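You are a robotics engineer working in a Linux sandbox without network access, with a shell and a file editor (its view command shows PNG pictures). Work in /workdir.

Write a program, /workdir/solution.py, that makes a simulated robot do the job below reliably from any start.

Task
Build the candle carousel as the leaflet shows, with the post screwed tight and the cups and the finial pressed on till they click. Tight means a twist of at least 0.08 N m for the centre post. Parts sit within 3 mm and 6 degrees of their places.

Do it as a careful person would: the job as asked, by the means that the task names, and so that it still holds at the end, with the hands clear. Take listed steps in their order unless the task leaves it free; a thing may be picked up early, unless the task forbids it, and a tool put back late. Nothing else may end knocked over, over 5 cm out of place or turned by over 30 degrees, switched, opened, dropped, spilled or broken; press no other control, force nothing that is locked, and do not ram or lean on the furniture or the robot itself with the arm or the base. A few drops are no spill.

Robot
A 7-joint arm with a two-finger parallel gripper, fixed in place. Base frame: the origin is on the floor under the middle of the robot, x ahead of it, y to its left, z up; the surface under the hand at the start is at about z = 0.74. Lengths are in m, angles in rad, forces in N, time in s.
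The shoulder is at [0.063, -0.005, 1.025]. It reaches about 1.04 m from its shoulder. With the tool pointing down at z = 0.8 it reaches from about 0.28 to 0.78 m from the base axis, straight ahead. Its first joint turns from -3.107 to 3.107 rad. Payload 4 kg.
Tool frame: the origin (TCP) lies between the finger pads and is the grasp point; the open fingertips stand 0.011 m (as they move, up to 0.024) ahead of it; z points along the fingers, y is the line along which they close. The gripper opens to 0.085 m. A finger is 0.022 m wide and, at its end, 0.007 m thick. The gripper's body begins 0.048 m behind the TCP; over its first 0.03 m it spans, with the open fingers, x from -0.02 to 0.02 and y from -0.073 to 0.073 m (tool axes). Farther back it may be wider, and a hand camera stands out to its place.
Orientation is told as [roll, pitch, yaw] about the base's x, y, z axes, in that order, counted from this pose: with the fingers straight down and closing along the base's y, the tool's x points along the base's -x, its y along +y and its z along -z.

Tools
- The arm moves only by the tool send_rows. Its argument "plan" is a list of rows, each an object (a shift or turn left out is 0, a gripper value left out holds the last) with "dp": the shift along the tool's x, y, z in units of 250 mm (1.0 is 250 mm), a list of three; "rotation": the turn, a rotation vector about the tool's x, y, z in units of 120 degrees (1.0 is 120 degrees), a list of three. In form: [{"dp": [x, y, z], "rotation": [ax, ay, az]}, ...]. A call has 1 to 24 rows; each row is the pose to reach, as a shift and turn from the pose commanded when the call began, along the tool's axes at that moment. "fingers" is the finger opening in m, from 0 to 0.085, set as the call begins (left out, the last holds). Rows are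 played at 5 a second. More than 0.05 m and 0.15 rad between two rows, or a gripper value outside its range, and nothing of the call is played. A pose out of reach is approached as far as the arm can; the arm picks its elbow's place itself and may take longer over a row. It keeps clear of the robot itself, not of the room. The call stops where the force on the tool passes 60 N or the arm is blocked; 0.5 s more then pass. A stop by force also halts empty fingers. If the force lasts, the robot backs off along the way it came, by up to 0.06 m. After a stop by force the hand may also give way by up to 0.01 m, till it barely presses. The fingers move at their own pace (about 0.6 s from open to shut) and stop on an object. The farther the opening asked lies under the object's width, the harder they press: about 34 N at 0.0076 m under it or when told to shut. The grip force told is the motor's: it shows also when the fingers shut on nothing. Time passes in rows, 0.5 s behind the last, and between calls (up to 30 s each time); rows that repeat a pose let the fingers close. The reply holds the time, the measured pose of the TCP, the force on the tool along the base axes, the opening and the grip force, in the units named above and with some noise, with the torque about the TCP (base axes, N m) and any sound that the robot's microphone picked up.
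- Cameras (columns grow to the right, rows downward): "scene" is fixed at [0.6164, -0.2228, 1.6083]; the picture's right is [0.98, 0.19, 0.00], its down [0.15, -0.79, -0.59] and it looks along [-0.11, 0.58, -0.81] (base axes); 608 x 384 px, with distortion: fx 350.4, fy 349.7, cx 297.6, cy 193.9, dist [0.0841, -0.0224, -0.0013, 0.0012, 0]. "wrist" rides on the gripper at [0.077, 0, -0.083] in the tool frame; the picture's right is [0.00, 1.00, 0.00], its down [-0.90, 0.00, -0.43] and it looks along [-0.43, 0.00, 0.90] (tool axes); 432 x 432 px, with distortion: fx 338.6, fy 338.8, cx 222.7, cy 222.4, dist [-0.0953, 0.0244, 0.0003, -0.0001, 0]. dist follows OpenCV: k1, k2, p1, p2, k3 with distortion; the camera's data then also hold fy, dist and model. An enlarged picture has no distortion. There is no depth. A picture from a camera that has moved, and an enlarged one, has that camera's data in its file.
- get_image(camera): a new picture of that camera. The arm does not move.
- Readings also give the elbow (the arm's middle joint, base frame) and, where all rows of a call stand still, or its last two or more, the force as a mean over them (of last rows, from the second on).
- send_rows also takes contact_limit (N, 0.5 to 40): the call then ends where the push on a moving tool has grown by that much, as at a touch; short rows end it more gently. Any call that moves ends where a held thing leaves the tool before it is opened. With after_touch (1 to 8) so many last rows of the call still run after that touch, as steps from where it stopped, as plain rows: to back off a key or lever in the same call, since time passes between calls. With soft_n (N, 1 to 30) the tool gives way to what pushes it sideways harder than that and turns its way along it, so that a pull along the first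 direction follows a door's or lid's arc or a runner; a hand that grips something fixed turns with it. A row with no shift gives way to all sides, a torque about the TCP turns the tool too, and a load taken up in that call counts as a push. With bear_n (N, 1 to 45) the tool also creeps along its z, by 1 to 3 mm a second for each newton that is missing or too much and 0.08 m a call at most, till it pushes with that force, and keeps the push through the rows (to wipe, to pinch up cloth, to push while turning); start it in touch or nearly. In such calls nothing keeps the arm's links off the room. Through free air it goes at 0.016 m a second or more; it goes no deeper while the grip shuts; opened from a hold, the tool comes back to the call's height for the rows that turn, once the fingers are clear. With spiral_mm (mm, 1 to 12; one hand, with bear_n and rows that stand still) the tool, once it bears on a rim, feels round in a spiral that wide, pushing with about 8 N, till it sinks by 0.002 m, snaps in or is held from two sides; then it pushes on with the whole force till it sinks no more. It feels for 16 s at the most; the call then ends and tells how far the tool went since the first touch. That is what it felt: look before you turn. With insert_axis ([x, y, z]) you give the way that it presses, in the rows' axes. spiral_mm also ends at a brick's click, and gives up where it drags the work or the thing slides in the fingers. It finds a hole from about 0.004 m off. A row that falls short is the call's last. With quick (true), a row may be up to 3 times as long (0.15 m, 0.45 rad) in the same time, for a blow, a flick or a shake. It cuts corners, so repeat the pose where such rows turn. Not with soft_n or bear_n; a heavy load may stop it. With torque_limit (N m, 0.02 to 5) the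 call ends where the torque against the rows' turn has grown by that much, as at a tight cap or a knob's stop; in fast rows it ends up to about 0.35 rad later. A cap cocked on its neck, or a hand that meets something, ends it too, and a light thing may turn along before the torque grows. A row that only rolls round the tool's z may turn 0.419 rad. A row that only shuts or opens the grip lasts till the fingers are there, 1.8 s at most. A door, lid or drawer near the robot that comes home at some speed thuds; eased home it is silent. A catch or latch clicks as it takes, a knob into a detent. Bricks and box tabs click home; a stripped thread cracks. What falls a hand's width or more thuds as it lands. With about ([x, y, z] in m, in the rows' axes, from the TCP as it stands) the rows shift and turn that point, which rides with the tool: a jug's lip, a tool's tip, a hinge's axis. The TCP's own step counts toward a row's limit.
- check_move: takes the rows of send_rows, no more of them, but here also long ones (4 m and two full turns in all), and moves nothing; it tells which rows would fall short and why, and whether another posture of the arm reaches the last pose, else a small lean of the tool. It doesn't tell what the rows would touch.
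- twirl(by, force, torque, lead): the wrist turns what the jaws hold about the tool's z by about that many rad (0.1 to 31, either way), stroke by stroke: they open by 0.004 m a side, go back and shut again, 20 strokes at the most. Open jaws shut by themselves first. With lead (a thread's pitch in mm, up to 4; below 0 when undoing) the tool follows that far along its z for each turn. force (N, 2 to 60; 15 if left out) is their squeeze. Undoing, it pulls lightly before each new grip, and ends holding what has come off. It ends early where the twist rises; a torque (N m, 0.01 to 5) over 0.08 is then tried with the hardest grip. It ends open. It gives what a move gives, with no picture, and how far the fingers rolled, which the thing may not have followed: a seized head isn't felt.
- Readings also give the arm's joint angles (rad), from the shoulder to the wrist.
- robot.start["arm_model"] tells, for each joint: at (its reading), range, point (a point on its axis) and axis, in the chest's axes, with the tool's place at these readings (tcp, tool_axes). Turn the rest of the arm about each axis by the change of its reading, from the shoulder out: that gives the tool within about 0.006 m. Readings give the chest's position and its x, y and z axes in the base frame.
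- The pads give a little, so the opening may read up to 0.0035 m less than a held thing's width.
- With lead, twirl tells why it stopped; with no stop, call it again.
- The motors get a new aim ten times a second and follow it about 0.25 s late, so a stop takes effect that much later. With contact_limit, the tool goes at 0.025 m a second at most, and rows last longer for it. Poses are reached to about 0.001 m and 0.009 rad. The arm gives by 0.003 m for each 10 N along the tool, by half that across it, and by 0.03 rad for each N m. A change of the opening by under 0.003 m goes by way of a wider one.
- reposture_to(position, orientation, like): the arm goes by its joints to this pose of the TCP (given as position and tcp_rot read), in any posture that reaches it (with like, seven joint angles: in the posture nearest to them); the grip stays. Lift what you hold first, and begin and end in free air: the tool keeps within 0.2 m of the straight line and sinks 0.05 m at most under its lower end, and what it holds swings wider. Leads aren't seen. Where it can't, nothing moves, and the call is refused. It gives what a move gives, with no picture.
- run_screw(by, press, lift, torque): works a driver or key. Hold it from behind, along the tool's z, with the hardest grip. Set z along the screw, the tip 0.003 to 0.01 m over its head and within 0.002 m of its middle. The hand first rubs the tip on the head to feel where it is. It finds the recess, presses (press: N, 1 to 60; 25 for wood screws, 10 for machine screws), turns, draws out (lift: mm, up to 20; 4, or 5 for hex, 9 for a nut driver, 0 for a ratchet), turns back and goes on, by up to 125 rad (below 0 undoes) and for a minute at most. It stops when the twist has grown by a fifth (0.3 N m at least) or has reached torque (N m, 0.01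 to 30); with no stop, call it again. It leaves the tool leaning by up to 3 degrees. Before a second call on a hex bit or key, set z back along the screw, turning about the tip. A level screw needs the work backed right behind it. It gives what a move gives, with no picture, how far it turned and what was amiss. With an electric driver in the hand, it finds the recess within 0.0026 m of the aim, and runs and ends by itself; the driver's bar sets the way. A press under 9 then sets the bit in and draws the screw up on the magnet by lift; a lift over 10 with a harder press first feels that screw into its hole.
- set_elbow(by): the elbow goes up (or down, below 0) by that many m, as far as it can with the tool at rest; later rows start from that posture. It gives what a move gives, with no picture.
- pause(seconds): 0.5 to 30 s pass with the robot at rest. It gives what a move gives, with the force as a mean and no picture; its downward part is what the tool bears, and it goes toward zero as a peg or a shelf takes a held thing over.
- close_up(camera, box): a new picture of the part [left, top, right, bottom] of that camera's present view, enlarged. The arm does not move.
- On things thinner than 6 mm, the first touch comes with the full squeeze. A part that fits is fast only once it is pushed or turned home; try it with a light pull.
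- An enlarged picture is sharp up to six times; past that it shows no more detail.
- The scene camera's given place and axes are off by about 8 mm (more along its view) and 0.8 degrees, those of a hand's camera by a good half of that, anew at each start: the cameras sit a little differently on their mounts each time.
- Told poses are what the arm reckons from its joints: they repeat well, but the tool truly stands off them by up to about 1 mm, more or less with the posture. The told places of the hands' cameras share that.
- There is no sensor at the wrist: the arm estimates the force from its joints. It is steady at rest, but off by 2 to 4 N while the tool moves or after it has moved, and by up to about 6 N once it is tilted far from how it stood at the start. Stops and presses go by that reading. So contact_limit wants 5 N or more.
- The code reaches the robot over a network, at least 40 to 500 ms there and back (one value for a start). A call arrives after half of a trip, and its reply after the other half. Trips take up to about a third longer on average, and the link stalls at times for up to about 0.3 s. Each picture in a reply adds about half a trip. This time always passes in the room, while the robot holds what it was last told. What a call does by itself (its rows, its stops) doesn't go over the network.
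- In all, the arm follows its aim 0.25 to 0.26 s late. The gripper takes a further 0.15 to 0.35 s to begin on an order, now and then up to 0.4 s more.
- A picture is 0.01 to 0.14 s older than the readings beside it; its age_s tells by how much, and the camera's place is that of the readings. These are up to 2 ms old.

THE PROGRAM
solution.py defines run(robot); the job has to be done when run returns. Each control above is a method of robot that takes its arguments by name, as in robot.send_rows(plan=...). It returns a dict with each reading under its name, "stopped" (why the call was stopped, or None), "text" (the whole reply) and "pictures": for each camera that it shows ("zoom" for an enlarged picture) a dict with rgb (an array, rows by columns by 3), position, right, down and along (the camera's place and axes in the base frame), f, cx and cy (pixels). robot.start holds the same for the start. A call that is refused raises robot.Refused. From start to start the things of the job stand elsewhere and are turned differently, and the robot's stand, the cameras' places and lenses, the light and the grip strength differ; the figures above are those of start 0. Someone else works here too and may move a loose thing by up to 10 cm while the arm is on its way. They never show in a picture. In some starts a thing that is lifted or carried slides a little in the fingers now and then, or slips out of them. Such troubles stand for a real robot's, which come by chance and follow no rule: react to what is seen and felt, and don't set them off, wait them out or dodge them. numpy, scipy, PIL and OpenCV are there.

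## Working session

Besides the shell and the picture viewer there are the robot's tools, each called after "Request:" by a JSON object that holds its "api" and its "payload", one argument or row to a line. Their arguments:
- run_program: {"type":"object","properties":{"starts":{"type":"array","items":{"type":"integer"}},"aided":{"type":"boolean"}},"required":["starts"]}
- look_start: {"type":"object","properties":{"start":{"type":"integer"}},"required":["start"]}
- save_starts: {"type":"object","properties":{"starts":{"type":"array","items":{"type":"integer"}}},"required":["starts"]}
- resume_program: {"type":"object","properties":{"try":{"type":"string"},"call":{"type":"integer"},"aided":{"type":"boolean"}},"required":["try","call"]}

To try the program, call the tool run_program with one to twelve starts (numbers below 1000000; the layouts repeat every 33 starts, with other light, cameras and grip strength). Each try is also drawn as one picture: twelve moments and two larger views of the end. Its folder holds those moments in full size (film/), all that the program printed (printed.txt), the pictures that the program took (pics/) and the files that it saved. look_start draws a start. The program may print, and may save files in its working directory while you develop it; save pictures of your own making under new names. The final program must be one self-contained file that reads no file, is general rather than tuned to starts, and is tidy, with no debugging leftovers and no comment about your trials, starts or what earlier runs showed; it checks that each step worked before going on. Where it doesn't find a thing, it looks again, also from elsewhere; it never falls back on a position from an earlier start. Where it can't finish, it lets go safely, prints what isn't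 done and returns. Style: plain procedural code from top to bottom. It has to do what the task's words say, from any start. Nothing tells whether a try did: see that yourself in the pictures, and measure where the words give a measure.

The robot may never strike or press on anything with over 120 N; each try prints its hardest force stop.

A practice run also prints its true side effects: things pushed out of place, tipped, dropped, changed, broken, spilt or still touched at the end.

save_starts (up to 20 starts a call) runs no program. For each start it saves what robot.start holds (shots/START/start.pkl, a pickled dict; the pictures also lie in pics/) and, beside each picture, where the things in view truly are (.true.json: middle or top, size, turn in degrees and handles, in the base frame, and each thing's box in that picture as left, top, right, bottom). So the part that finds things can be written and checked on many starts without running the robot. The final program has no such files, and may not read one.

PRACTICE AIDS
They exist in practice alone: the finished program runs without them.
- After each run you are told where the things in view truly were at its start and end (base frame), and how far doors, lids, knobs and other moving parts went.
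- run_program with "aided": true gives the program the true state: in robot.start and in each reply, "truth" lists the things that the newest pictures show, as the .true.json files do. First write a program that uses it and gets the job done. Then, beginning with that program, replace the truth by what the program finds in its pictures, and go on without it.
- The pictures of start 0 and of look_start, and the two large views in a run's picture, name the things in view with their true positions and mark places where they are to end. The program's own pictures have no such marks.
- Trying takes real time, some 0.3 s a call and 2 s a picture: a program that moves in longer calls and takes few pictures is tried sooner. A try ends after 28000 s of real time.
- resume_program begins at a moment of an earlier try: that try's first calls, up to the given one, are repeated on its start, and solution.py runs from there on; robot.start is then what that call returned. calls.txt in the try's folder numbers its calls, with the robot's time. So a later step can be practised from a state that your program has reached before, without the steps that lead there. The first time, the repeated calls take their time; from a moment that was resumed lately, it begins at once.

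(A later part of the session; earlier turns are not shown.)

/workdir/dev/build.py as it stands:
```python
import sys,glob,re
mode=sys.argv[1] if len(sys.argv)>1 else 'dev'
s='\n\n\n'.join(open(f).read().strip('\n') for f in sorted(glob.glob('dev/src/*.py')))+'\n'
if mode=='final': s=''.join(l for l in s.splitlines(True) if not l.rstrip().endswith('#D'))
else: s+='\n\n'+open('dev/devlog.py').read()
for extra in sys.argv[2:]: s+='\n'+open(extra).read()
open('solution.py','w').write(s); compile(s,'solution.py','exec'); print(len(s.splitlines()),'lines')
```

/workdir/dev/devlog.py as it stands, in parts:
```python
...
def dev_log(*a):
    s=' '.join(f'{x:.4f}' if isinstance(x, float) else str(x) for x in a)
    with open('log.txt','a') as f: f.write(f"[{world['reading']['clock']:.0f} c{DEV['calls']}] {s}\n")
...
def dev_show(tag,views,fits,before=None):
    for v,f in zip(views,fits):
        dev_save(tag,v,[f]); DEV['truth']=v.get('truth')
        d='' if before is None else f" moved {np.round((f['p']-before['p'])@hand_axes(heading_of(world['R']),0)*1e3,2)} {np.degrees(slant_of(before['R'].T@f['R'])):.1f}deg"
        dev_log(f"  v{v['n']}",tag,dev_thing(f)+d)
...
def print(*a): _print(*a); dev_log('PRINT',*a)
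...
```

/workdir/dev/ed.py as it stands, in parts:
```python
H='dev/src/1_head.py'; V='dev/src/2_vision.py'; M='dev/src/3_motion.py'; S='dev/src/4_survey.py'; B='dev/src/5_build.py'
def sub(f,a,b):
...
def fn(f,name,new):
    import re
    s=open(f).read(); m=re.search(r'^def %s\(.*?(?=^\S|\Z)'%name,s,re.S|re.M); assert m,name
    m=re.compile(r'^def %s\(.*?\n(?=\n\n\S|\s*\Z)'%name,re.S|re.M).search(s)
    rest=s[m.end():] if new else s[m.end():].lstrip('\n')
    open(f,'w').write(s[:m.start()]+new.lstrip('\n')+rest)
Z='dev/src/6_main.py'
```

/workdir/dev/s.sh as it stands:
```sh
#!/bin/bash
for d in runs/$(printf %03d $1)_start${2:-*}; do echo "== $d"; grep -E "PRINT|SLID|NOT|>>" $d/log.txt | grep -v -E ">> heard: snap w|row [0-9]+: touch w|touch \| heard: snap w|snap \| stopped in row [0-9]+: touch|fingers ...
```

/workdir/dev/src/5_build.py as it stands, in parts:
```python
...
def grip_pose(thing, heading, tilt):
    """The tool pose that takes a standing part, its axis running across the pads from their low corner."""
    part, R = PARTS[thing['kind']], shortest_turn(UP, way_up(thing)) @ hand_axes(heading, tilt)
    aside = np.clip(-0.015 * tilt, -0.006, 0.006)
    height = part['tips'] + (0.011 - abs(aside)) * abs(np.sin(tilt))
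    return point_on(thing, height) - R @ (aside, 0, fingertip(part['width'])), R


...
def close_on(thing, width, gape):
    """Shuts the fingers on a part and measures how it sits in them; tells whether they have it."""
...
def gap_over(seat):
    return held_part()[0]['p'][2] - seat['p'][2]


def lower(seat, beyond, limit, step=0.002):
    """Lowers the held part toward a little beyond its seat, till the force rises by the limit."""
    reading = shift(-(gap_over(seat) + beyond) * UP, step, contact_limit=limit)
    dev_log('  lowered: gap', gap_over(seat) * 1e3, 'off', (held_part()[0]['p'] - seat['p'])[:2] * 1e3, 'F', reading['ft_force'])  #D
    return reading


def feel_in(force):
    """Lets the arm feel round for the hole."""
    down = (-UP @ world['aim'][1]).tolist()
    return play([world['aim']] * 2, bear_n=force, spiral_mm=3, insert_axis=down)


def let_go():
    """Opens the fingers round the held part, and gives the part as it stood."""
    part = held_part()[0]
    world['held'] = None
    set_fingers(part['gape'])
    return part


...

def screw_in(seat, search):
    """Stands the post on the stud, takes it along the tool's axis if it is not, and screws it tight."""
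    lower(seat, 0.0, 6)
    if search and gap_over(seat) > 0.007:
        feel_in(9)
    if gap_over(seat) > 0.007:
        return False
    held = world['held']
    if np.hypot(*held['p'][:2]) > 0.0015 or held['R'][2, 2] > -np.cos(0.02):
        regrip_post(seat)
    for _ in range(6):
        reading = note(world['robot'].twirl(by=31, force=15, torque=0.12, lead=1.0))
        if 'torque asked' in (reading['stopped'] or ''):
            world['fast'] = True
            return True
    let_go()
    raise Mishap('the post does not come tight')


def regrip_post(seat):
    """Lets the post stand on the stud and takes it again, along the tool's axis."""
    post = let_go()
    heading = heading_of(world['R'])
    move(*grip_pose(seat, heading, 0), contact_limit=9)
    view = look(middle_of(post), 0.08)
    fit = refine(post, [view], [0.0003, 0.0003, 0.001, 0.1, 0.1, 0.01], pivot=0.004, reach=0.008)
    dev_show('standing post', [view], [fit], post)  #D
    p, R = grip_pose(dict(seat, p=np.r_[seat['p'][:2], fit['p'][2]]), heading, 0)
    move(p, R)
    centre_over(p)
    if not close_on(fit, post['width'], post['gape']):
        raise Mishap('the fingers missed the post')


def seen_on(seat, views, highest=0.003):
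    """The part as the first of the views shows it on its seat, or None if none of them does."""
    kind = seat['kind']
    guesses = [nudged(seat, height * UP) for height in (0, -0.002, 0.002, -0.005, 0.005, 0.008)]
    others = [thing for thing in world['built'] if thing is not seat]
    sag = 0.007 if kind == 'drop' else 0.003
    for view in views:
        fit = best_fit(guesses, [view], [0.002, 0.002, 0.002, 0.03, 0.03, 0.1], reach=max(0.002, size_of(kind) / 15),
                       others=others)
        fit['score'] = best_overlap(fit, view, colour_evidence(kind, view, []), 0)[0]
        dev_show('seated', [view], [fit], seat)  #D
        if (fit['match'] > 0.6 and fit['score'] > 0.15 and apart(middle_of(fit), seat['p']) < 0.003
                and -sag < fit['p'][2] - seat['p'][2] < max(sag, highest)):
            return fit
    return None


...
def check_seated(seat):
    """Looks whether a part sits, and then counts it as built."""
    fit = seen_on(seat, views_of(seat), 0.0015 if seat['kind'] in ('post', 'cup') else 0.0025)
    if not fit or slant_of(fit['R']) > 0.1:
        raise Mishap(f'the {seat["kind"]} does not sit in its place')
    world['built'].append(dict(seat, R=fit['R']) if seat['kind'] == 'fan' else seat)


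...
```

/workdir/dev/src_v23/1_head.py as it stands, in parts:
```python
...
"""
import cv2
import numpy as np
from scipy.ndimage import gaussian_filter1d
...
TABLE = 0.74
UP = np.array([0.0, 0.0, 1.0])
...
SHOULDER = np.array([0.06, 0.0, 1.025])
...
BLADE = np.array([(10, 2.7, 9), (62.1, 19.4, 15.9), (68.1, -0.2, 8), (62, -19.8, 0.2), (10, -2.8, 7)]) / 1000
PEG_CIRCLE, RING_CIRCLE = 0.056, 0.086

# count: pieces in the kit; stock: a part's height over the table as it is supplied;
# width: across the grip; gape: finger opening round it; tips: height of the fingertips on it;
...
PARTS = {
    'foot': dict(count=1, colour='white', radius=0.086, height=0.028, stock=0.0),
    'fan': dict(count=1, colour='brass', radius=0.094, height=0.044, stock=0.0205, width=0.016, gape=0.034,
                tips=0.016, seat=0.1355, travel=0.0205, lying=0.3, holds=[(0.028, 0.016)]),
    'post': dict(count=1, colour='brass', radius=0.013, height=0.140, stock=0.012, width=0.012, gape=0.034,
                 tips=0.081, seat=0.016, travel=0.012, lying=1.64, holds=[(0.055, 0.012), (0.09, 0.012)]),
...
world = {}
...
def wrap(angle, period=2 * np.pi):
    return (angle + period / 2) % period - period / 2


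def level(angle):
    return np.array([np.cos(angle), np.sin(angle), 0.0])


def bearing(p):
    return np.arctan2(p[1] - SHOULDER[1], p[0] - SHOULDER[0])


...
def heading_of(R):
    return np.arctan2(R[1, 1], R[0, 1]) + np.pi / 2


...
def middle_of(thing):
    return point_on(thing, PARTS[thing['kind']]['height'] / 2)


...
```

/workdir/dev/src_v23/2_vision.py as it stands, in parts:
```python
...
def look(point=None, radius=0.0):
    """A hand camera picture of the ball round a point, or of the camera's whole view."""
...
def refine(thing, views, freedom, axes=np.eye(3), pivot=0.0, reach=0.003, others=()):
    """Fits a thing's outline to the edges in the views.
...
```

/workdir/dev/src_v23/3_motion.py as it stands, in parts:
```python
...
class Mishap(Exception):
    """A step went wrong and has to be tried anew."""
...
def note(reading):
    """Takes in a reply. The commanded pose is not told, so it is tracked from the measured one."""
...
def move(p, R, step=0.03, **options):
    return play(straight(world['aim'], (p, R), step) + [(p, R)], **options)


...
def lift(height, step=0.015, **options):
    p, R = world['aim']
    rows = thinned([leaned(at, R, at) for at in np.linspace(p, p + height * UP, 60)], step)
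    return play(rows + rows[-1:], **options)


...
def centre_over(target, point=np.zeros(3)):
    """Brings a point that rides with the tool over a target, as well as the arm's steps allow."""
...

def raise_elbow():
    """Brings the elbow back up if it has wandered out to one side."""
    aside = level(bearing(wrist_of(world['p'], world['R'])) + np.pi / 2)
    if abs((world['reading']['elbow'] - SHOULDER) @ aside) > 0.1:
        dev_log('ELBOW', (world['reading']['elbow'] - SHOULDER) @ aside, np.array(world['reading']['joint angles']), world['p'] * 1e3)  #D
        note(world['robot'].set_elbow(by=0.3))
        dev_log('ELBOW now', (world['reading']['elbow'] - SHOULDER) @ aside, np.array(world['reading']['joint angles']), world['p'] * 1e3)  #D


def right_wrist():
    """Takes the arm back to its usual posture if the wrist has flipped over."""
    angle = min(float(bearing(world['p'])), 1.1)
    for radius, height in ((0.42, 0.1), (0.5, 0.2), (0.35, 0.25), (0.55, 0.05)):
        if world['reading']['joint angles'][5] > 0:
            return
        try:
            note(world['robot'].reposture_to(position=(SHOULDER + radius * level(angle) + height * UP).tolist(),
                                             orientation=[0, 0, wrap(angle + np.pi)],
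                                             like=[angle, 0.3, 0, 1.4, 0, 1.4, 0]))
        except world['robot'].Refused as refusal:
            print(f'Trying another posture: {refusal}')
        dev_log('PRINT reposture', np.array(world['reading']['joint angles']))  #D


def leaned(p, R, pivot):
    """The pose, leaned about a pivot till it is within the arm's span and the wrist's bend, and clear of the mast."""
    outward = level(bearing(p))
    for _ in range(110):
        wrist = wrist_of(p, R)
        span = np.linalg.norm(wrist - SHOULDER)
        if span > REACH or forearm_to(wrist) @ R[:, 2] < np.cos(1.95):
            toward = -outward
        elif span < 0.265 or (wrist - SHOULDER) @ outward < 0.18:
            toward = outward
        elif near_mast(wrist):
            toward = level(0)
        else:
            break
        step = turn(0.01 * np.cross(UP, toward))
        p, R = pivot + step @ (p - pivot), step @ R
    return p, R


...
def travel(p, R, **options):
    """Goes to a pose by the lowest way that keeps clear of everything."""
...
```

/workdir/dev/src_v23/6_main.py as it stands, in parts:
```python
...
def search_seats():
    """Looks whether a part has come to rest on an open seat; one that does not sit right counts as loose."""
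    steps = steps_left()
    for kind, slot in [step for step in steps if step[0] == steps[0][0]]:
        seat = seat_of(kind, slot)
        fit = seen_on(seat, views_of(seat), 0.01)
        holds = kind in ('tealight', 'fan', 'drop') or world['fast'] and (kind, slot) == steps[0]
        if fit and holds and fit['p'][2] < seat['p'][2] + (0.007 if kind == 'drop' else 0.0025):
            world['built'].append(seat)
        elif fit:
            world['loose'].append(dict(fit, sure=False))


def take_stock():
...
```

```bash
cd /workdir; cat dev/ed.py; python3 - <<'E'
import sys; sys.path.insert(0,'dev')
from ed import *
s=open('dev/src/3_motion.py').read()
a=s.index('def right_wrist'); b=s.index('def leaned')
s=s[:a]+'''def right_posture():
    """Takes the arm to its usual posture if the wrist or the shoulder is flipped over."""
    joints = world['reading']['joint angles']
    if joints[5] > 0 and abs(joints[2]) < 1.3:
        return
    lift(max(TABLE + 0.36 - world['p'][2], 0.01), 0.03)
    angle = min(float(bearing(world['p'])), 1.1)
    for radius, height in ((0.42, 0.1), (0.5, 0.2), (0.35, 0.25), (0.55, 0.08)):
        try:
            note(world['robot'].reposture_to(position=(SHOULDER + radius * level(angle) + height * UP).tolist(),
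                                             orientation=[0, 0, wrap(angle + np.pi)],
                                             like=[angle, 0.3, 0, 1.4, 0, 1.4, 0]))
            dev_log('PRINT reposture', np.array(joints), np.array(world['reading']['joint angles']))  #D
            return
        except world['robot'].Refused as refusal:
            print(f'Trying another posture: {refusal}')


'''+s[b:]
open('dev/src/3_motion.py','w').write(s)
s=open('dev/src/6_main.py').read()
s=s.replace("    right_wrist()\n    raise_elbow()\n","    raise_elbow()\n    right_posture()\n")
s=s.replace("""            world['built'].append(seat)
        elif fit:
""","""            world['built'].append(seat)
        elif fit and kind == 'post':
            resume_post(fit, seat)
        elif fit:
""")
open('dev/src/6_main.py','w').write(s)
s=open('dev/src/5_build.py').read()
a=s.index('def screw_in'); b=s.index('def seen_on')
s=s[:a]+'''def screw_in(seat, search):
    """Stands the post on the stud, takes it along the tool's axis if it is not, and screws it tight."""
    lower(seat, 0.0, 6)
    if search and gap_over(seat) > 0.007:
        feel_in(9)
    if gap_over(seat) > 0.007:
        return False
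    held = world['held']
    if np.hypot(*held['p'][:2]) > 0.0015 or held['R'][2, 2] > -np.cos(0.02):
        regrip_post(let_go(), seat)
    tighten()
    return True


def regrip_post(post, seat):
    """Takes the post, as it stands on the stud, along the tool's axis."""
    heading = heading_of(world['R'])
    move(*grip_pose(seat, heading, 0), contact_limit=9)
    view = look(middle_of(post), 0.08)
    fit = refine(post, [view], [0.0003, 0.0003, 0.001, 0.1, 0.1, 0.01], pivot=0.004, reach=0.008)
    dev_show('standing post', [view], [fit], post)  #D
    p, R = grip_pose(dict(seat, p=np.r_[seat['p'][:2], fit['p'][2]]), heading, 0)
    move(p, R)
    centre_over(p)
    if not close_on(fit, PARTS['post']['width'], PARTS['post']['gape']):
        raise Mishap('the fingers missed the post')


def tighten():
    """Twirls the held post till it is tight; a weak gripper is asked for more squeeze, so that it feels that."""
    squeeze = 700 / max(world['reading']['grasp_force'], 17)
    for _ in range(4):
        stop = note(world['robot'].twirl(by=31, force=squeeze, torque=1.5 * TIGHT, lead=1.0))['stopped'] or ''
        slipped_at = [float(twist) for twist in re.findall(r'slip, at about ([\\d.]+) N m', stop)]
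        if 'torque asked' in stop or max(slipped_at, default=0) > 1.3 * TIGHT:
            world['fast'] = True
            return
        if 'nothing' in stop:
            break
    let_go()
    raise Mishap('the post does not come tight')


def resume_post(post, seat):
    """Goes on with a post that has been left on the stud."""
    p, R = grip_pose(seat, bearing(seat['p']), 0)
    travel(p + 0.09 * UP, R, fingers=PARTS['post']['gape'])
    regrip_post(post, seat)
    tighten()
    let_go()
    lift(0.09)
    check_seated(seat)


'''+s[b:]
open('dev/src/5_build.py','w').write(s)
s=open('dev/src/1_head.py').read()
s=s.replace('import cv2\n','import re\n\nimport cv2\n',1).replace("PEG_CIRCLE, RING_CIRCLE = 0.056, 0.086\n","PEG_CIRCLE, RING_CIRCLE = 0.056, 0.086\nTIGHT = 0.08\n")
open('dev/src/1_head.py','w').write(s)
E
grep -n "def look" -A32 dev/src/2_vision.py
```

```text
H='dev/src/1_head.py'; V='dev/src/2_vision.py'; M='dev/src/3_motion.py'; S='dev/src/4_survey.py'; B='dev/src/5_build.py'
def sub(f,a,b):
    s=open(f).read(); assert s.count(a)==1,(f,a,s.count(a)); open(f,'w').write(s.replace(a,b))
def fn(f,name,new):
    import re
    s=open(f).read(); m=re.search(r'^def %s\(.*?(?=^\S|\Z)'%name,s,re.S|re.M); assert m,name
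    m=re.compile(r'^def %s\(.*?\n(?=\n\n\S|\s*\Z)'%name,re.S|re.M).search(s)
    rest=s[m.end():] if new else s[m.end():].lstrip('\n')
    open(f,'w').write(s[:m.start()]+new.lstrip('\n')+rest)
Z='dev/src/6_main.py'
81:def look(point=None, radius=0.0):
82-    """A hand camera picture of the ball round a point, or of the camera's whole view."""
83-    box = [0, 0, 432, 432]
84-    p, R = world['p'], world['R']
85-    if point is not None:
86-        lens = world['first pictures']['wrist']
87-        aim = corrected(dict(told=(p + R @ LENS, R @ LENS_AXES), f=lens['f'],
88-                             centre=np.array([lens['cx'], lens['cy']])))
89-        half = np.clip(radius / pixel_size(aim, point), 36, 216)
90-        u, v = np.clip(project(aim, point), half, 432 - half)
91-        box = [int(u - half), int(v - half), int(u + half), int(v + half)]
92-    picture = world['robot'].close_up(camera='wrist', box=box)['pictures']['zoom']
93-    view = hand_view(picture, world['reading']['width'])
94-    world['p'], world['R'] = view['tool']
95-    world['reading error'] += 0.2 * (world['reading']['position'] - world['p'] - world['reading error'])
96-    return view
97-
98-
99:def lookup(mask, pixels, outside=False):
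100-    u, v = np.round(np.clip(pixels, -1, 5000)).astype(int).T
101-    inside = (u >= 0) & (v >= 0) & (u < mask.shape[1]) & (v < mask.shape[0])
102-    return np.where(inside, mask[v * inside, u * inside], outside).T
103-
104-
105-# ---------------------------------------------------------------- fitting outlines
106-
107-def visible_shape(thing):
108-    """What shows of a thing: a tealight's tin mirrors the table, and the block hides a drop's stem."""
109-    if thing['kind'] == 'tealight' and abs(thing['R'][2, 2]) > 0.7:
110-        return 'wax' if thing['R'][2, 2] > 0 else 'tin'
111-    if thing['kind'] == 'drop' and thing['p'][2] < TABLE + 0.015 and slant_of(thing['R']) < 0.3:
112-        return 'head'
113-    return thing['kind']
114-
115-
116-def turned_edges(profile, eye, step):
117-    """Points and tangents on the creases and the contour of a turned solid that face the eye."""
118-    sides = np.diff(profile, axis=0)
119-    normals = unit(sides[:, ::-1] * (1, -1))
120-    distance, toward = np.hypot(eye[0], eye[1]), np.arctan2(eye[1], eye[0])
121-    edges = []
122-    for i, (radius, height) in enumerate(profile):
123-        if radius > 0:
124-            points = circle(radius, height, int(np.clip(2 * np.pi * radius / step, 6, 140)))
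125-            outward = unit(points * (1, 1, 0))
126-            sight = np.c_[((eye - points) * outward).sum(1), eye[2] - points[:, 2]]
127-            faces = normals[max(i - 1, 0):i + 1]
128-            facing = (sight @ faces.T > 0).sum(1)
129-            keep = facing >= 1 if faces[0] @ faces[-1] < 0.85 else facing == 1
130-            edges.append(np.c_[points, np.cross(UP, outward)][keep])
131-    for (radius, height), (widening, rise) in zip(profile, sides):
```

```bash
cd /workdir; python3 dev/build.py dev
```

```text
2049 lines
```

Request:
{"api": "run_program", "payload": {
  "starts": [82,83,84,107,114,115,116,117,118,132,133,135],
  "aided": true
}}

```text
start 82: the program ran to its end; ended at 768 s after 386 calls; force stops 0; side effects: none; picture: runs/035_start82/film.png
truly, at the start (base frame, m): carousel foot middle [0.503, 0.278, 0.754], turned 131.0 degrees; tealight middle [0.354, 0.529, 0.749], turned 151.0 degrees; tealight middle [0.305, 0.599, 0.749], turned -133.0 degrees; tealight middle [0.419, 0.564, 0.749], turned 24.0 degrees; carousel fan middle [0.785, 0.115, 0.783], turned -55.0 degrees; hanging drop middle [0.53, 0.073, 0.777], turned -18.0 degrees; hanging drop middle [0.573, 0.059, 0.777], turned -18.0 degrees; hanging drop middle [0.616, 0.044, 0.778], turned -18.0 degrees; brass cup middle [0.242, 0.406, 0.752], turned -30.0 degrees; brass cup middle [0.498, 0.468, 0.752], turned 126.0 degrees; brass cup middle [0.177, 0.318, 0.752], turned -103.0 degrees; centre post middle [0.709, 0.251, 0.822], turned -55.0 degrees; flame finial middle [0.721, -0.08, 0.758], turned 141.0 degrees; drop block middle [0.572, 0.059, 0.757], turned -18.0 degrees
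truly, at the end (base frame, m): carousel foot middle [0.503, 0.277, 0.754], turned 130.0 degrees; tealight middle [0.461, 0.241, 0.781], turned 163.0 degrees; tealight middle [0.556, 0.258, 0.781], turned 179.0 degrees; tealight middle [0.494, 0.332, 0.781], turned 36.0 degrees; carousel fan middle [0.489, 0.282, 0.898], turned -109.0 degrees; hanging drop middle [0.519, 0.194, 0.87], turned -36.0 degrees; hanging drop middle [0.568, 0.333, 0.869], turned 42.0 degrees; hanging drop middle [0.421, 0.306, 0.87], turned -83.0 degrees; brass cup middle [0.556, 0.258, 0.768], turned -3.0 degrees; brass cup middle [0.493, 0.332, 0.768], turned 71.0 degrees; brass cup middle [0.461, 0.241, 0.768], turned -51.0 degrees; centre post middle [0.503, 0.277, 0.826], turned -53.0 degrees; flame finial middle [0.503, 0.278, 0.93], turned 151.0 degrees; leaflet middle [0.72, 0.495, 0.873], turned -40.0 degrees; drop block middle [0.572, 0.059, 0.757], turned -18.0 degrees; peg board middle [0.763, 0.173, 0.76], turned -55.0 degrees
Trying again: the cup slipped out of the fingers
The carousel is built.

start 83: the program ran to its end; ended at 721 s after 322 calls; force stops 0; side effects: none; picture: runs/035_start83/film.png
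truly, at the start (base frame, m): carousel foot middle [0.479, 0.188, 0.754], turned 46.0 degrees; tealight middle [0.364, 0.353, 0.749], turned -9.0 degrees; tealight middle [0.59, 0.341, 0.749], turned -37.0 degrees; tealight middle [0.388, 0.44, 0.749], turned 42.0 degrees; carousel fan middle [0.924, 0.082, 0.783], turned -48.0 degrees; hanging drop middle [0.716, 0.094, 0.777], turned -69.0 degrees; hanging drop middle [0.732, 0.051, 0.777], turned -69.0 degrees; hanging drop middle [0.747, 0.009, 0.778], turned -69.0 degrees; brass cup middle [0.635, 0.447, 0.752], turned 63.0 degrees; brass cup middle [0.49, 0.467, 0.752], turned -62.0 degrees; brass cup middle [0.378, 0.524, 0.752], turned 17.0 degrees; centre post middle [0.832, 0.208, 0.822], turned -48.0 degrees; flame finial middle [0.712, 0.286, 0.758], turned -36.0 degrees; drop block middle [0.732, 0.052, 0.757], turned -69.0 degrees
truly, at the end (base frame, m): carousel foot middle [0.479, 0.188, 0.754], turned 46.0 degrees; tealight middle [0.465, 0.133, 0.781], turned 111.0 degrees; tealight middle [0.439, 0.226, 0.781], turned 68.0 degrees; tealight middle [0.532, 0.203, 0.781], turned 88.0 degrees; carousel fan middle [0.464, 0.184, 0.898], turned -75.0 degrees; hanging drop middle [0.395, 0.166, 0.87], turned 21.0 degrees; hanging drop middle [0.54, 0.126, 0.87], turned -83.0 degrees; hanging drop middle [0.501, 0.271, 0.869], turned -101.0 degrees; brass cup middle [0.465, 0.133, 0.768], turned 93.0 degrees; brass cup middle [0.533, 0.203, 0.768], turned -77.0 degrees; brass cup middle [0.439, 0.227, 0.768], turned 48.0 degrees; centre post middle [0.479, 0.188, 0.826], turned -41.0 degrees; flame finial middle [0.479, 0.189, 0.93], turned -36.0 degrees; drop block middle [0.732, 0.052, 0.757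], turned -69.0 degrees
The carousel is built.

start 84: the program ran to its end; ended at 2095 s after 151 calls; force stops 0; side effects: none; picture: runs/035_start84/film.png
truly, at the start (base frame, m): carousel foot middle [0.45, 0.382, 0.754], turned -54.0 degrees; tealight middle [0.319, 0.537, 0.749], turned -15.0 degrees; tealight middle [0.29, 0.265, 0.749], turned -59.0 degrees; tealight middle [0.256, 0.629, 0.749], turned -145.0 degrees; carousel fan middle [0.685, 0.108, 0.783], turned -49.0 degrees; hanging drop middle [0.48, 0.216, 0.777], turned -50.0 degrees; hanging drop middle [0.509, 0.181, 0.777], turned -50.0 degrees; hanging drop middle [0.538, 0.146, 0.778], turned -50.0 degrees; brass cup middle [0.144, 0.62, 0.752], turned -149.0 degrees; brass cup middle [0.218, 0.569, 0.752], turned 78.0 degrees; brass cup middle [0.388, 0.747, 0.752], turned -4.0 degrees; centre post middle [0.594, 0.235, 0.822], turned -49.0 degrees; flame finial middle [0.49, 0.09, 0.758], turned 58.0 degrees
truly, at the end (base frame, m): carousel foot middle [0.449, 0.379, 0.754], turned -56.0 degrees; tealight middle [0.319, 0.537, 0.749], turned -15.0 degrees; tealight middle [0.29, 0.265, 0.749], turned -59.0 degrees; carousel fan middle [0.685, 0.108, 0.783], turned -49.0 degrees; hanging drop middle [0.48, 0.216, 0.777], turned -50.0 degrees; hanging drop middle [0.509, 0.181, 0.777], turned -50.0 degrees; hanging drop middle [0.538, 0.146, 0.778], turned -50.0 degrees; brass cup middle [0.218, 0.569, 0.752], turned 78.0 degrees; centre post middle [0.449, 0.379, 0.826], turned -37.0 degrees; flame finial middle [0.49, 0.09, 0.758], turned 58.0 degrees; leaflet middle [0.621, 0.541, 0.873], turned -51.0 degrees; drop block middle [0.509, 0.182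, 0.757], turned -50.0 degrees; peg board middle [0.657, 0.163, 0.76], turned -49.0 degrees
Trying again: the post does not come tight
Trying again: the post does not come tight
Trying again: the post does not come tight
Trying again: the post does not come tight
Trying again: the post does not come tight
Trying again: the post does not come tight
Trying again: the post does not come tight
Not done: post 1, cup 1, cup 2, cup 3, tealight 1, tealight 2, tealight 3, fan 1, finial 1, drop 1, drop 2, drop 3; the post does not come tight.

start 107: the program ran to its end; ended at 2145 s after 160 calls; force stops 0; side effects: none; picture: runs/035_start107/film.png
truly, at the start (base frame, m): carousel foot middle [0.536, -0.016, 0.754], turned -109.0 degrees; tealight middle [0.468, 0.128, 0.749], turned 178.0 degrees; tealight middle [0.326, 0.11, 0.749], turned 56.0 degrees; tealight middle [0.406, 0.233, 0.749], turned -152.0 degrees; carousel fan middle [0.596, -0.444, 0.783], turned -80.0 degrees; hanging drop middle [0.448, -0.174, 0.777], turned -110.0 degrees; hanging drop middle [0.432, -0.216, 0.777], turned -110.0 degrees; hanging drop middle [0.416, -0.259, 0.778], turned -110.0 degrees; brass cup middle [0.332, -0.063, 0.752], turned -128.0 degrees; brass cup middle [0.653, 0.263, 0.752], turned 42.0 degrees; brass cup middle [0.604, 0.356, 0.752], turned -145.0 degrees; centre post middle [0.584, -0.289, 0.822], turned -80.0 degrees; flame finial middle [0.614, -0.193, 0.758], turned -175.0 degrees; leaflet middle [0.807, -0.004, 0.873], turned -92.0 degrees; drop block middle [0.432, -0.216, 0.757], turned -110.0 degrees
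truly, at the end (base frame, m): carousel foot middle [0.534, -0.019, 0.754], turned -111.0 degrees; tealight middle [0.468, 0.128, 0.749], turned 178.0 degrees; tealight middle [0.326, 0.11, 0.749], turned 56.0 degrees; tealight middle [0.406, 0.233, 0.749], turned -152.0 degrees; carousel fan middle [0.596, -0.444, 0.783], turned -80.0 degrees; hanging drop middle [0.448, -0.174, 0.777], turned -110.0 degrees; hanging drop middle [0.432, -0.216, 0.777], turned -110.0 degrees; hanging drop middle [0.416, -0.259, 0.778], turned -110.0 degrees; brass cup middle [0.332, -0.063, 0.752], turned -128.0 degrees; brass cup middle [0.653, 0.263, 0.752], turned 42.0 degrees; brass cup middle [0.604, 0.356, 0.752], turned -145.0 degrees; centre post middle [0.534, -0.019, 0.826], turned -67.0 degrees; flame finial middle [0.614, -0.193, 0.758], turned -175.0 degrees; leaflet middle [0.807, -0.004, 0.873], turned -92.0 degrees; drop block middle [0.432, -0.216, 0.757], turned -110.0 degrees
Trying again: the post does not come tight
Trying again: the post does not come tight
Trying again: the post does not come tight
Trying again: the post does not come tight
Trying again: the post does not come tight
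Trying again: the post does not come tight
Trying again: the post does not come tight
Not done: post 1, cup 1, cup 2, cup 3, tealight 1, tealight 2, tealight 3, fan 1, finial 1, drop 1, drop 2, drop 3; the post does not come tight.

start 114: the program ran to its end; ended at 705 s after 366 calls; force stops 0; side effects: none; picture: runs/035_start114/film.png
truly, at the start (base frame, m): carousel foot middle [0.279, 0.48, 0.754], turned -101.0 degrees; tealight middle [0.454, 0.331, 0.749], turned 88.0 degrees; tealight middle [0.361, 0.628, 0.749], turned -133.0 degrees; tealight middle [0.26, 0.789, 0.749], turned -40.0 degrees; carousel fan middle [0.718, 0.262, 0.783], turned -51.0 degrees; hanging drop middle [0.542, 0.228, 0.777], turned -46.0 degrees; hanging drop middle [0.573, 0.195, 0.777], turned -46.0 degrees; hanging drop middle [0.604, 0.162, 0.778], turned -46.0 degrees; brass cup middle [0.507, 0.474, 0.752], turned 93.0 degrees; brass cup middle [0.455, 0.548, 0.752], turned -26.0 degrees; brass cup middle [0.328, 0.747, 0.752], turned 145.0 degrees; centre post middle [0.633, 0.393, 0.822], turned -51.0 degrees; flame finial middle [0.527, 0.279, 0.758], turned 146.0 degrees; drop block middle [0.573, 0.195, 0.757], turned -46.0 degrees
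truly, at the end (base frame, m): carousel foot middle [0.279, 0.48, 0.754], turned -101.0 degrees; tealight middle [0.242, 0.438, 0.781], turned 106.0 degrees; tealight middle [0.262, 0.533, 0.781], turned 155.0 degrees; tealight middle [0.334, 0.469, 0.781], turned 3.0 degrees; carousel fan middle [0.284, 0.466, 0.898], turned 18.0 degrees; hanging drop middle [0.336, 0.544, 0.869], turned 29.0 degrees; hanging drop middle [0.306, 0.399, 0.87], turned -57.0 degrees; hanging drop middle [0.195, 0.498, 0.87], turned -104.0 degrees; brass cup middle [0.242, 0.438, 0.768], turned 111.0 degrees; brass cup middle [0.261, 0.533, 0.768], turned -42.0 degrees; brass cup middle [0.334, 0.469, 0.768], turned -166.0 degrees; centre post middle [0.279, 0.48, 0.826], turned -46.0 degrees; flame finial middle [0.28, 0.48, 0.93], turned 133.0 degrees
Trying again: the cup slipped out of the fingers
The carousel is built.

start 115: the program ran to its end; ended at 786 s after 375 calls; force stops 0; side effects: none; picture: runs/035_start115/film.png
truly, at the start (base frame, m): carousel foot middle [0.503, 0.278, 0.754], turned 131.0 degrees; tealight middle [0.354, 0.529, 0.749], turned 151.0 degrees; tealight middle [0.305, 0.599, 0.749], turned -133.0 degrees; tealight middle [0.419, 0.564, 0.749], turned 24.0 degrees; carousel fan middle [0.785, 0.115, 0.783], turned -55.0 degrees; hanging drop middle [0.53, 0.073, 0.777], turned -18.0 degrees; hanging drop middle [0.573, 0.059, 0.777], turned -18.0 degrees; hanging drop middle [0.616, 0.044, 0.778], turned -18.0 degrees; brass cup middle [0.242, 0.406, 0.752], turned -30.0 degrees; brass cup middle [0.498, 0.468, 0.752], turned 126.0 degrees; brass cup middle [0.177, 0.318, 0.752], turned -103.0 degrees; centre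 post middle [0.709, 0.251, 0.822], turned -55.0 degrees; flame finial middle [0.721, -0.08, 0.758], turned 141.0 degrees; drop block middle [0.572, 0.059, 0.757], turned -18.0 degrees
truly, at the end (base frame, m): carousel foot middle [0.503, 0.278, 0.754], turned 131.0 degrees; tealight middle [0.556, 0.26, 0.781], turned 162.0 degrees; tealight middle [0.493, 0.333, 0.781], turned -122.0 degrees; tealight middle [0.461, 0.241, 0.781], turned 65.0 degrees; carousel fan middle [0.489, 0.283, 0.898], turned -110.0 degrees; hanging drop middle [0.518, 0.194, 0.87], turned -67.0 degrees; hanging drop middle [0.422, 0.307, 0.87], turned 65.0 degrees; hanging drop middle [0.569, 0.334, 0.869], turned -79.0 degrees; brass cup middle [0.493, 0.333, 0.768], turned -64.0 degrees; brass cup middle [0.461, 0.241, 0.768], turned 166.0 degrees; brass cup middle [0.556, 0.259, 0.768], turned -135.0 degrees; centre post middle [0.503, 0.278, 0.826], turned -38.0 degrees; flame finial middle [0.504, 0.278, 0.93], turned 151.0 degrees; leaflet middle [0.72, 0.495, 0.873], turned -40.0 degrees; drop block middle [0.572, 0.059, 0.757], turned -18.0 degrees; peg board middle [0.763, 0.173, 0.76], turned -55.0 degrees
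Trying again: the cup is not where it was
The carousel is built.

start 116: the program ran to its end; ended at 988 s after 341 calls; force stops 0; side effects: none; picture: runs/035_start116/film.png
truly, at the start (base frame, m): carousel foot middle [0.479, 0.188, 0.754], turned 46.0 degrees; tealight middle [0.364, 0.353, 0.749], turned -9.0 degrees; tealight middle [0.59, 0.341, 0.749], turned -37.0 degrees; tealight middle [0.388, 0.44, 0.749], turned 42.0 degrees; carousel fan middle [0.924, 0.082, 0.783], turned -48.0 degrees; hanging drop middle [0.716, 0.094, 0.777], turned -69.0 degrees; hanging drop middle [0.732, 0.051, 0.777], turned -69.0 degrees; hanging drop middle [0.747, 0.009, 0.778], turned -69.0 degrees; brass cup middle [0.635, 0.447, 0.752], turned 63.0 degrees; brass cup middle [0.49, 0.467, 0.752], turned -62.0 degrees; brass cup middle [0.378, 0.524, 0.752], turned 17.0 degrees; centre post middle [0.832, 0.208, 0.822], turned -48.0 degrees; flame finial middle [0.712, 0.286, 0.758], turned -36.0 degrees
truly, at the end (base frame, m): carousel foot middle [0.479, 0.188, 0.754], turned 45.0 degrees; tealight middle [0.439, 0.228, 0.781], turned -69.0 degrees; tealight middle [0.532, 0.203, 0.781], turned 70.0 degrees; tealight middle [0.465, 0.134, 0.781], turned -2.0 degrees; carousel fan middle [0.464, 0.184, 0.898], turned -75.0 degrees; hanging drop middle [0.501, 0.271, 0.87], turned -101.0 degrees; hanging drop middle [0.395, 0.165, 0.869], turned 8.0 degrees; hanging drop middle [0.54, 0.127, 0.87], turned -129.0 degrees; brass cup middle [0.465, 0.134, 0.768], turned 19.0 degrees; brass cup middle [0.533, 0.202, 0.768], turned -77.0 degrees; brass cup middle [0.439, 0.227, 0.768], turned 48.0 degrees; centre post middle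 [0.479, 0.188, 0.826], turned -60.0 degrees; flame finial middle [0.478, 0.188, 0.93], turned -36.0 degrees; drop block middle [0.732, 0.052, 0.757], turned -69.0 degrees
Trying again: the post does not come tight
The carousel is built.

start 117: the program ran to its end; ended at 583 s after 321 calls; force stops 0; side effects: none; picture: runs/035_start117/film.png
truly, at the start (base frame, m): carousel foot middle [0.45, 0.382, 0.754], turned -54.0 degrees; tealight middle [0.319, 0.537, 0.749], turned -15.0 degrees; tealight middle [0.29, 0.265, 0.749], turned -59.0 degrees; tealight middle [0.256, 0.629, 0.749], turned -145.0 degrees; carousel fan middle [0.685, 0.108, 0.783], turned -49.0 degrees; hanging drop middle [0.48, 0.216, 0.777], turned -50.0 degrees; hanging drop middle [0.509, 0.181, 0.777], turned -50.0 degrees; hanging drop middle [0.538, 0.146, 0.778], turned -50.0 degrees; brass cup middle [0.144, 0.62, 0.752], turned -149.0 degrees; brass cup middle [0.218, 0.569, 0.752], turned 78.0 degrees; brass cup middle [0.388, 0.747, 0.752], turned -4.0 degrees; centre post middle [0.594, 0.235, 0.822], turned -49.0 degrees; flame finial middle [0.49, 0.09, 0.758], turned 58.0 degrees; drop block middle [0.509, 0.182, 0.757], turned -50.0 degrees; peg board middle [0.657, 0.163, 0.76], turned -49.0 degrees
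truly, at the end (base frame, m): carousel foot middle [0.45, 0.382, 0.754], turned -54.0 degrees; tealight middle [0.4, 0.405, 0.781], turned 6.0 degrees; tealight middle [0.496, 0.415, 0.781], turned -142.0 degrees; tealight middle [0.457, 0.327, 0.781], turned -139.0 degrees; carousel fan middle [0.438, 0.373, 0.898], turned -54.0 degrees; hanging drop middle [0.441, 0.468, 0.87], turned -59.0 degrees; hanging drop middle [0.529, 0.348, 0.87], turned -74.0 degrees; hanging drop middle [0.381, 0.331, 0.87], turned 32.0 degrees; brass cup middle [0.496, 0.415, 0.768], turned -113.0 degrees; brass cup middle [0.399, 0.405, 0.768], turned 114.0 degrees; brass cup middle [0.456, 0.327, 0.768], turned 48.0 degrees; centre post middle [0.45, 0.382, 0.826], turned -57.0 degrees; flame finial middle [0.451, 0.382, 0.93], turned 49.0 degrees; leaflet middle [0.621, 0.541, 0.873], turned -51.0 degrees; drop block middle [0.509, 0.181, 0.757], turned -50.0 degrees; peg board middle [0.657, 0.163, 0.76], turned -49.0 degrees
The carousel is built.

start 118: the program ran to its end; ended at 710 s after 335 calls; force stops 0; side effects: none; picture: runs/035_start118/film.png
truly, at the start (base frame, m): carousel foot middle [0.574, 0.331, 0.754], turned 155.0 degrees; tealight middle [0.364, 0.345, 0.749], turned 125.0 degrees; tealight middle [0.304, 0.625, 0.749], turned 124.0 degrees; tealight middle [0.435, 0.221, 0.749], turned -158.0 degrees; carousel fan middle [0.889, 0.107, 0.783], turned -52.0 degrees; hanging drop middle [0.511, 0.09, 0.777], turned -37.0 degrees; hanging drop middle [0.547, 0.063, 0.777], turned -37.0 degrees; hanging drop middle [0.583, 0.035, 0.778], turned -37.0 degrees; brass cup middle [0.502, 0.603, 0.752], turned 113.0 degrees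; brass cup middle [0.412, 0.412, 0.752], turned 166.0 degrees; brass cup middle [0.413, 0.568, 0.752], turned -75.0 degrees; centre post middle [0.804, 0.238, 0.822], turned -52.0 degrees; flame finial middle [0.698, -0.012, 0.758], turned 14.0 degrees
truly, at the end (base frame, m): carousel foot middle [0.574, 0.331, 0.754], turned 155.0 degrees; tealight middle [0.542, 0.377, 0.781], turned 55.0 degrees; tealight middle [0.551, 0.28, 0.781], turned 174.0 degrees; tealight middle [0.631, 0.335, 0.781], turned -138.0 degrees; carousel fan middle [0.559, 0.33, 0.898], turned -84.0 degrees; hanging drop middle [0.624, 0.26, 0.87], turned -107.0 degrees; hanging drop middle [0.61, 0.409, 0.869], turned 44.0 degrees; hanging drop middle [0.488, 0.322, 0.87], turned -48.0 degrees; brass cup middle [0.551, 0.28, 0.768], turned 72.0 degrees; brass cup middle [0.542, 0.377, 0.768], turned -159.0 degrees; brass cup middle [0.63, 0.335, 0.768], turned -55.0 degrees; centre post middle [0.574, 0.331, 0.826], turned -29.0 degrees; flame finial middle [0.574, 0.331, 0.93], turned 2.0 degrees; leaflet middle [0.82, 0.496, 0.873], turned -46.0 degrees; drop block middle [0.547, 0.063, 0.757], turned -37.0 degrees
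The carousel is built.

start 132: the program ran to its end; ended at 852 s after 445 calls; force stops 0; side effects: none; picture: runs/035_start132/film.png
truly, at the start (base frame, m): carousel foot middle [0.57, 0.492, 0.754], turned -63.0 degrees; tealight middle [0.322, 0.614, 0.749], turned 114.0 degrees; tealight middle [0.489, 0.352, 0.749], turned -98.0 degrees; tealight middle [0.393, 0.556, 0.749], turned 129.0 degrees; carousel fan middle [0.878, 0.232, 0.783], turned -43.0 degrees; hanging drop middle [0.635, 0.321, 0.777], turned -53.0 degrees; hanging drop middle [0.662, 0.285, 0.777], turned -53.0 degrees; hanging drop middle [0.689, 0.248, 0.778], turned -53.0 degrees; brass cup middle [0.39, 0.424, 0.752], turned -91.0 degrees; brass cup middle [0.264, 0.683, 0.752], turned -169.0 degrees; brass cup middle [0.456, 0.619, 0.752], turned -69.0 degrees; centre post middle [0.775, 0.349, 0.822], turned -43.0 degrees; flame finial middle [0.755, 0.024, 0.758], turned 153.0 degrees
truly, at the end (base frame, m): carousel foot middle [0.553, 0.47, 0.754], turned -70.0 degrees; tealight middle [0.544, 0.415, 0.781], turned 154.0 degrees; tealight middle [0.606, 0.489, 0.781], turned -92.0 degrees; tealight middle [0.511, 0.506, 0.781], turned 74.0 degrees; carousel fan middle [0.539, 0.465, 0.898], turned -70.0 degrees; hanging drop middle [0.472, 0.441, 0.87], turned -63.0 degrees; hanging drop middle [0.569, 0.555, 0.869], turned 55.0 degrees; hanging drop middle [0.618, 0.414, 0.87], turned -112.0 degrees; brass cup middle [0.544, 0.415, 0.768], turned -121.0 degrees; brass cup middle [0.606, 0.489, 0.768], turned 154.0 degrees; brass cup middle [0.51, 0.506, 0.768], turned -79.0 degrees; centre post middle [0.553, 0.47, 0.826], turned -132.0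 degrees; flame finial middle [0.553, 0.47, 0.93], turned 159.0 degrees; drop block middle [0.662, 0.285, 0.757], turned -53.0 degrees; leaflet middle [0.813, 0.618, 0.873], turned -47.0 degrees; peg board middle [0.844, 0.284, 0.76], turned -43.0 degrees
Trying again: the arm did not get where it was sent
Trying again: the cup slipped out of the fingers
Trying again: the tealight slipped out of the fingers
Trying again: the drop cannot be built in as it is held
The carousel is built.

start 133: the program ran to its end; ended at 609 s after 321 calls; force stops 0; side effects: none; picture: runs/035_start133/film.png
truly, at the start (base frame, m): carousel foot middle [0.557, 0.446, 0.754], turned -44.0 degrees; tealight middle [0.471, 0.581, 0.749], turned 56.0 degrees; tealight middle [0.208, 0.682, 0.749], turned -39.0 degrees; tealight middle [0.355, 0.626, 0.749], turned 64.0 degrees; carousel fan middle [0.775, 0.253, 0.783], turned -46.0 degrees; hanging drop middle [0.499, 0.266, 0.777], turned -23.0 degrees; hanging drop middle [0.541, 0.248, 0.777], turned -23.0 degrees; hanging drop middle [0.583, 0.23, 0.778], turned -23.0 degrees; brass cup middle [0.211, 0.571, 0.752], turned 86.0 degrees; brass cup middle [0.34, 0.367, 0.752], turned -23.0 degrees; brass cup middle [0.249, 0.462, 0.752], turned 97.0 degrees; centre post middle [0.679, 0.376, 0.822], turned -46.0 degrees; flame finial middle [0.547, 0.099, 0.758], turned -170.0 degrees; drop block middle [0.541, 0.248, 0.757], turned -23.0 degrees; peg board middle [0.744, 0.307, 0.76], turned -46.0 degrees
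truly, at the end (base frame, m): carousel foot middle [0.557, 0.446, 0.754], turned -44.0 degrees; tealight middle [0.597, 0.486, 0.781], turned 11.0 degrees; tealight middle [0.574, 0.392, 0.781], turned 22.0 degrees; tealight middle [0.503, 0.459, 0.781], turned 65.0 degrees; carousel fan middle [0.546, 0.435, 0.898], turned -45.0 degrees; hanging drop middle [0.641, 0.424, 0.87], turned -67.0 degrees; hanging drop middle [0.496, 0.384, 0.87], turned -52.0 degrees; hanging drop middle [0.535, 0.528, 0.869], turned 67.0 degrees; brass cup middle [0.503, 0.459, 0.768], turned 27.0 degrees; brass cup middle [0.573, 0.392, 0.768], turned -11.0 degrees; brass cup middle [0.596, 0.486, 0.768], turned -127.0 degrees; centre post middle [0.557, 0.446, 0.826], turned -37.0 degrees; flame finial middle [0.557, 0.446, 0.93], turned -171.0 degrees; leaflet middle [0.721, 0.598, 0.873], turned -47.0 degrees; drop block middle [0.541, 0.248, 0.757], turned -23.0 degrees; peg board middle [0.744, 0.307, 0.76], turned -46.0 degrees
The carousel is built.

start 135: the program ran to its end; ended at 566 s after 321 calls; force stops 0; side effects: none; picture: runs/035_start135/film.png
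truly, at the start (base frame, m): carousel foot middle [0.518, 0.283, 0.754], turned -47.0 degrees; tealight middle [0.268, 0.32, 0.749], turned 135.0 degrees; tealight middle [0.21, 0.415, 0.749], turned 52.0 degrees; tealight middle [0.182, 0.339, 0.749], turned -32.0 degrees; carousel fan middle [0.792, 0.095, 0.783], turned -32.0 degrees; hanging drop middle [0.506, 0.076, 0.777], turned -41.0 degrees; hanging drop middle [0.539, 0.046, 0.777], turned -41.0 degrees; hanging drop middle [0.573, 0.015, 0.778], turned -41.0 degrees; brass cup middle [0.467, 0.469, 0.752], turned -92.0 degrees; brass cup middle [0.327, 0.515, 0.752], turned 27.0 degrees; brass cup middle [0.356, 0.424, 0.752], turned -23.0 degrees; centre post middle [0.668, 0.189, 0.822], turned -32.0 degrees; flame finial middle [0.47, 0.155, 0.758], turned 161.0 degrees; drop block middle [0.539, 0.046, 0.757], turned -41.0 degrees; leaflet middle [0.799, 0.419, 0.873], turned -48.0 degrees; peg board middle [0.749, 0.139, 0.76], turned -32.0 degrees
truly, at the end (base frame, m): carousel foot middle [0.518, 0.283, 0.754], turned -47.0 degrees; tealight middle [0.465, 0.299, 0.781], turned 148.0 degrees; tealight middle [0.531, 0.229, 0.781], turned 81.0 degrees; tealight middle [0.56, 0.321, 0.781], turned -93.0 degrees; carousel fan middle [0.508, 0.272, 0.898], turned -46.0 degrees; hanging drop middle [0.601, 0.26, 0.87], turned 18.0 degrees; hanging drop middle [0.457, 0.221, 0.87], turned 32.0 degrees; hanging drop middle [0.497, 0.365, 0.87], turned -58.0 degrees; brass cup middle [0.559, 0.321, 0.768], turned -94.0 degrees; brass cup middle [0.465, 0.299, 0.768], turned 56.0 degrees; brass cup middle [0.531, 0.228, 0.768], turned 5.0 degrees; centre post middle [0.518, 0.283, 0.826], turned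 -22.0 degrees; flame finial middle [0.518, 0.282, 0.93], turned 175.0 degrees; drop block middle [0.539, 0.046, 0.757], turned -42.0 degrees; leaflet middle [0.799, 0.419, 0.873], turned -48.0 degrees; peg board middle [0.749, 0.139, 0.76], turned -31.0 degrees
The carousel is built.
```

```bash
cd /workdir; cat > dev/tw.py <<'E'
import glob,re,sys
for f in sorted(glob.glob(f'runs/{int(sys.argv[1]):03d}*/log.txt')):
    t=open(f).read().split('\n')
    idx=[i for i,l in enumerate(t) if 'fingers rolled' in l]
    if not idx: continue
    g=[float(m.group(1)) for l in t[:idx[0]] for m in [re.search(r' w 0.01\d+ g ([0-9.]+)',l)] if m]
    def s(l):
        m=re.search(r'rolled: ([-0-9.]+) \| strokes: (\d+)(.*?) w 0',l); st=m.group(3)
        return f"{float(m.group(1)):.1f}/{m.group(2)}"+('T' if 'asked' in st else 'H'+re.search(r'about ([0-9.]+)',st).group(1) if 'too hard' in st else st[:30])
    print(f[5:-8],g[-1] if g else 0,' '.join(s(t[i]) for i in idx))
E
python3 dev/tw.py 35; grep -h reposture runs/035*/log.txt; grep -h "fingers rolled" runs/035_start84/log.txt | head -8;  grep -h "fingers rolled" runs/035_start116/log.txt | head -8; bash dev/s.sh 35 132
```

```text
035_start107 21.2 14.1/6 12.6/5 12.6/5 12.6/5 13.1/5 12.6/6 9.3/5 12.0/6 13.1/5 12.6/5 12.6/5 12.6/6 10.0/6 13.3/5 9.4/5 8.5/5 13.1/5 9.3/5 13.8/5 4.2/7 13.5/6 12.9/5 12.6/5 12.6/5 13.1/5 12.6/5 12.6/5 12.6/5
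035_start114 42.2 14.3/6 10.6/6T
035_start115 29.7 14.7/6 10.8/6T
035_start116 20.8 15.9/6 12.4/5 8.3/7 8.0/7 10.9/8 11.1/8 6.9/5T
035_start117 39.0 17.8/6 7.0/5T
035_start118 39.1 15.7/6 9.3/6T
035_start132 37.0 14.1/6 10.6/6T
035_start133 0 15.9/6 8.9/5T
035_start135 25.9 13.6/5 11.3/6T
035_start82 27.8 17.3/6 8.1/6T
035_start83 23.1 16.8/6 10.6/6 10.8/4 7.4/5T
035_start84 21.6 13.8/5 12.6/5 12.6/6 9.4/6 12.7/5 12.6/5 12.6/5 12.6/5 12.7/5 12.6/5 12.6/5 12.6/5 12.7/5 12.6/5 12.6/5 12.6/5 12.7/5 12.6/5 9.6/5 9.1/6 12.9/5 9.4/5 13.4/5 12.6/5 12.7/5 12.7/6 12.6/6 9.4/6
[349 c49] PRINT reposture [ 0.69  0.74  1.48  1.39 -0.74  1.65 -3.06] [-0.02  0.25  0.01  1.31  0.    1.58  0.  ]
[958 c87] PRINT reposture [ 0.69  0.68  1.4   1.41 -0.67  1.59 -3.06] [-0.01  0.26  0.04  1.31 -0.01  1.58  0.01]
[1534 c124] PRINT reposture [ 0.62  1.4   2.08  1.63 -1.35  2.05 -3.06] [-0.02  0.26  0.05  1.31 -0.01  1.58  0.01]
[1848 c144] PRINT reposture [ 0.68  0.69  1.38  1.39 -0.67  1.59 -3.04] [-0.03  0.26  0.02  1.31 -0.    1.58  0.  ]
[15 c5] PRINT reposture [ 2.26 -0.31  2.08  1.49  0.28  1.49  2.97] [-0.06  0.26  0.02  1.31  0.    1.58  0.01]
[127 c39]   >> fingers rolled: 13.788 | strokes: 5 w 0.0192 g 0.0000 q [ 1.13  0.8   0.66  1.41 -0.51  1.12 -3.03]
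[188 c40]   >> fingers rolled: 12.566 | strokes: 5 w 0.0192 g 0.1000 q [ 1.13  0.8   0.67  1.42 -0.52  1.11 -3.01]
[264 c41]   >> fingers rolled: 12.566 | strokes: 6 w 0.0192 g 0.1000 q [ 1.14  0.81  0.68  1.41 -0.53  1.12 -3.02]
[336 c42]   >> fingers rolled: 9.442 | strokes: 6 w 0.0192 g 0.1000 q [ 1.    0.74  0.42  1.42 -0.33  1.05 -2.13]
[418 c56]   >> fingers rolled: 12.741 | strokes: 5 w 0.0192 g 0.1000 q [ 1.13  0.81  0.66  1.4  -0.51  1.11 -2.95]
[492 c57]   >> fingers rolled: 12.566 | strokes: 5 w 0.0192 g 0.1000 q [ 1.14  0.79  0.66  1.43 -0.5   1.1  -2.93]
[564 c58]   >> fingers rolled: 12.566 | strokes: 5 w 0.0192 g 0.0000 q [ 1.13  0.79  0.66  1.42 -0.5   1.11 -2.93]
[633 c59]   >> fingers rolled: 12.566 | strokes: 5 w 0.0192 g 0.0000 q [ 1.13  0.78  0.65  1.43 -0.5   1.1  -2.92]
[139 c45]   >> fingers rolled: 15.882 | strokes: 6 w 0.0192 g 0.2000 q [ 1.08  0.79  1.09  1.77 -0.79  1.09 -3.05]
[203 c46]   >> fingers rolled: 12.392 | strokes: 5 w 0.0192 g 0.1000 q [ 0.99  0.7   0.89  1.77 -0.64  0.98 -3.01]
[278 c47]   >> fingers rolled: 8.308 | strokes: 7 w 0.0192 g 0.2000 q [ 0.46  0.57  0.06  1.75 -0.04  0.83  0.13]
[340 c48]   >> fingers rolled: 7.976 | strokes: 7 w 0.0192 g 0.0000 q [ 0.76  0.6   0.51  1.76 -0.37  0.87 -1.56]
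[436 c62]   >> fingers rolled: 10.943 | strokes: 8 w 0.0192 g 0.1000 q [ 0.78  0.6   0.54  1.75 -0.38  0.89 -1.57]
[517 c63]   >> fingers rolled: 11.135 | strokes: 8 w 0.0192 g 0.0000 q [ 0.3   0.56 -0.17  1.75  0.11  0.81  0.19]
[569 c64]   >> fingers rolled: 6.912 | strokes: 5 | stopped: the twist at the wrist rose to the torque asked for w 0.0192 g 0.0000 q [ 0.39  0.55 -0.04  1.76  0.02  0.81  0.21]
== runs/035_start132
[80 c41]   SLID post [-0.   -0.15 -6.14] [ 0.44  4.22 -2.31]
[83 c44]   SLID post [-0.    0.01 21.74] [ 0.82 -7.62  4.68]
[86 c46] PRINT the arm did not get where it was sent
[95 c52]   SLID post [-0.   -0.18  9.16] [-0.38  5.19  2.17]
[342 c118]   >> stopped in row 4: the held thing left the tool; the commanded pose is now the measured one w 0.0000 g 28.5000
[546 c246]   >> stopped in row 4: the held thing left the tool; the commanded pose is now the measured one w 0.0320 g 0.0000
[762 c383] PRINT the drop cannot be built in as it is held
[762 c384] PRINT set down 0.0156 [0.69 0.25 0.82] 0.0834
[852 c445] PRINT The carousel is built.
```

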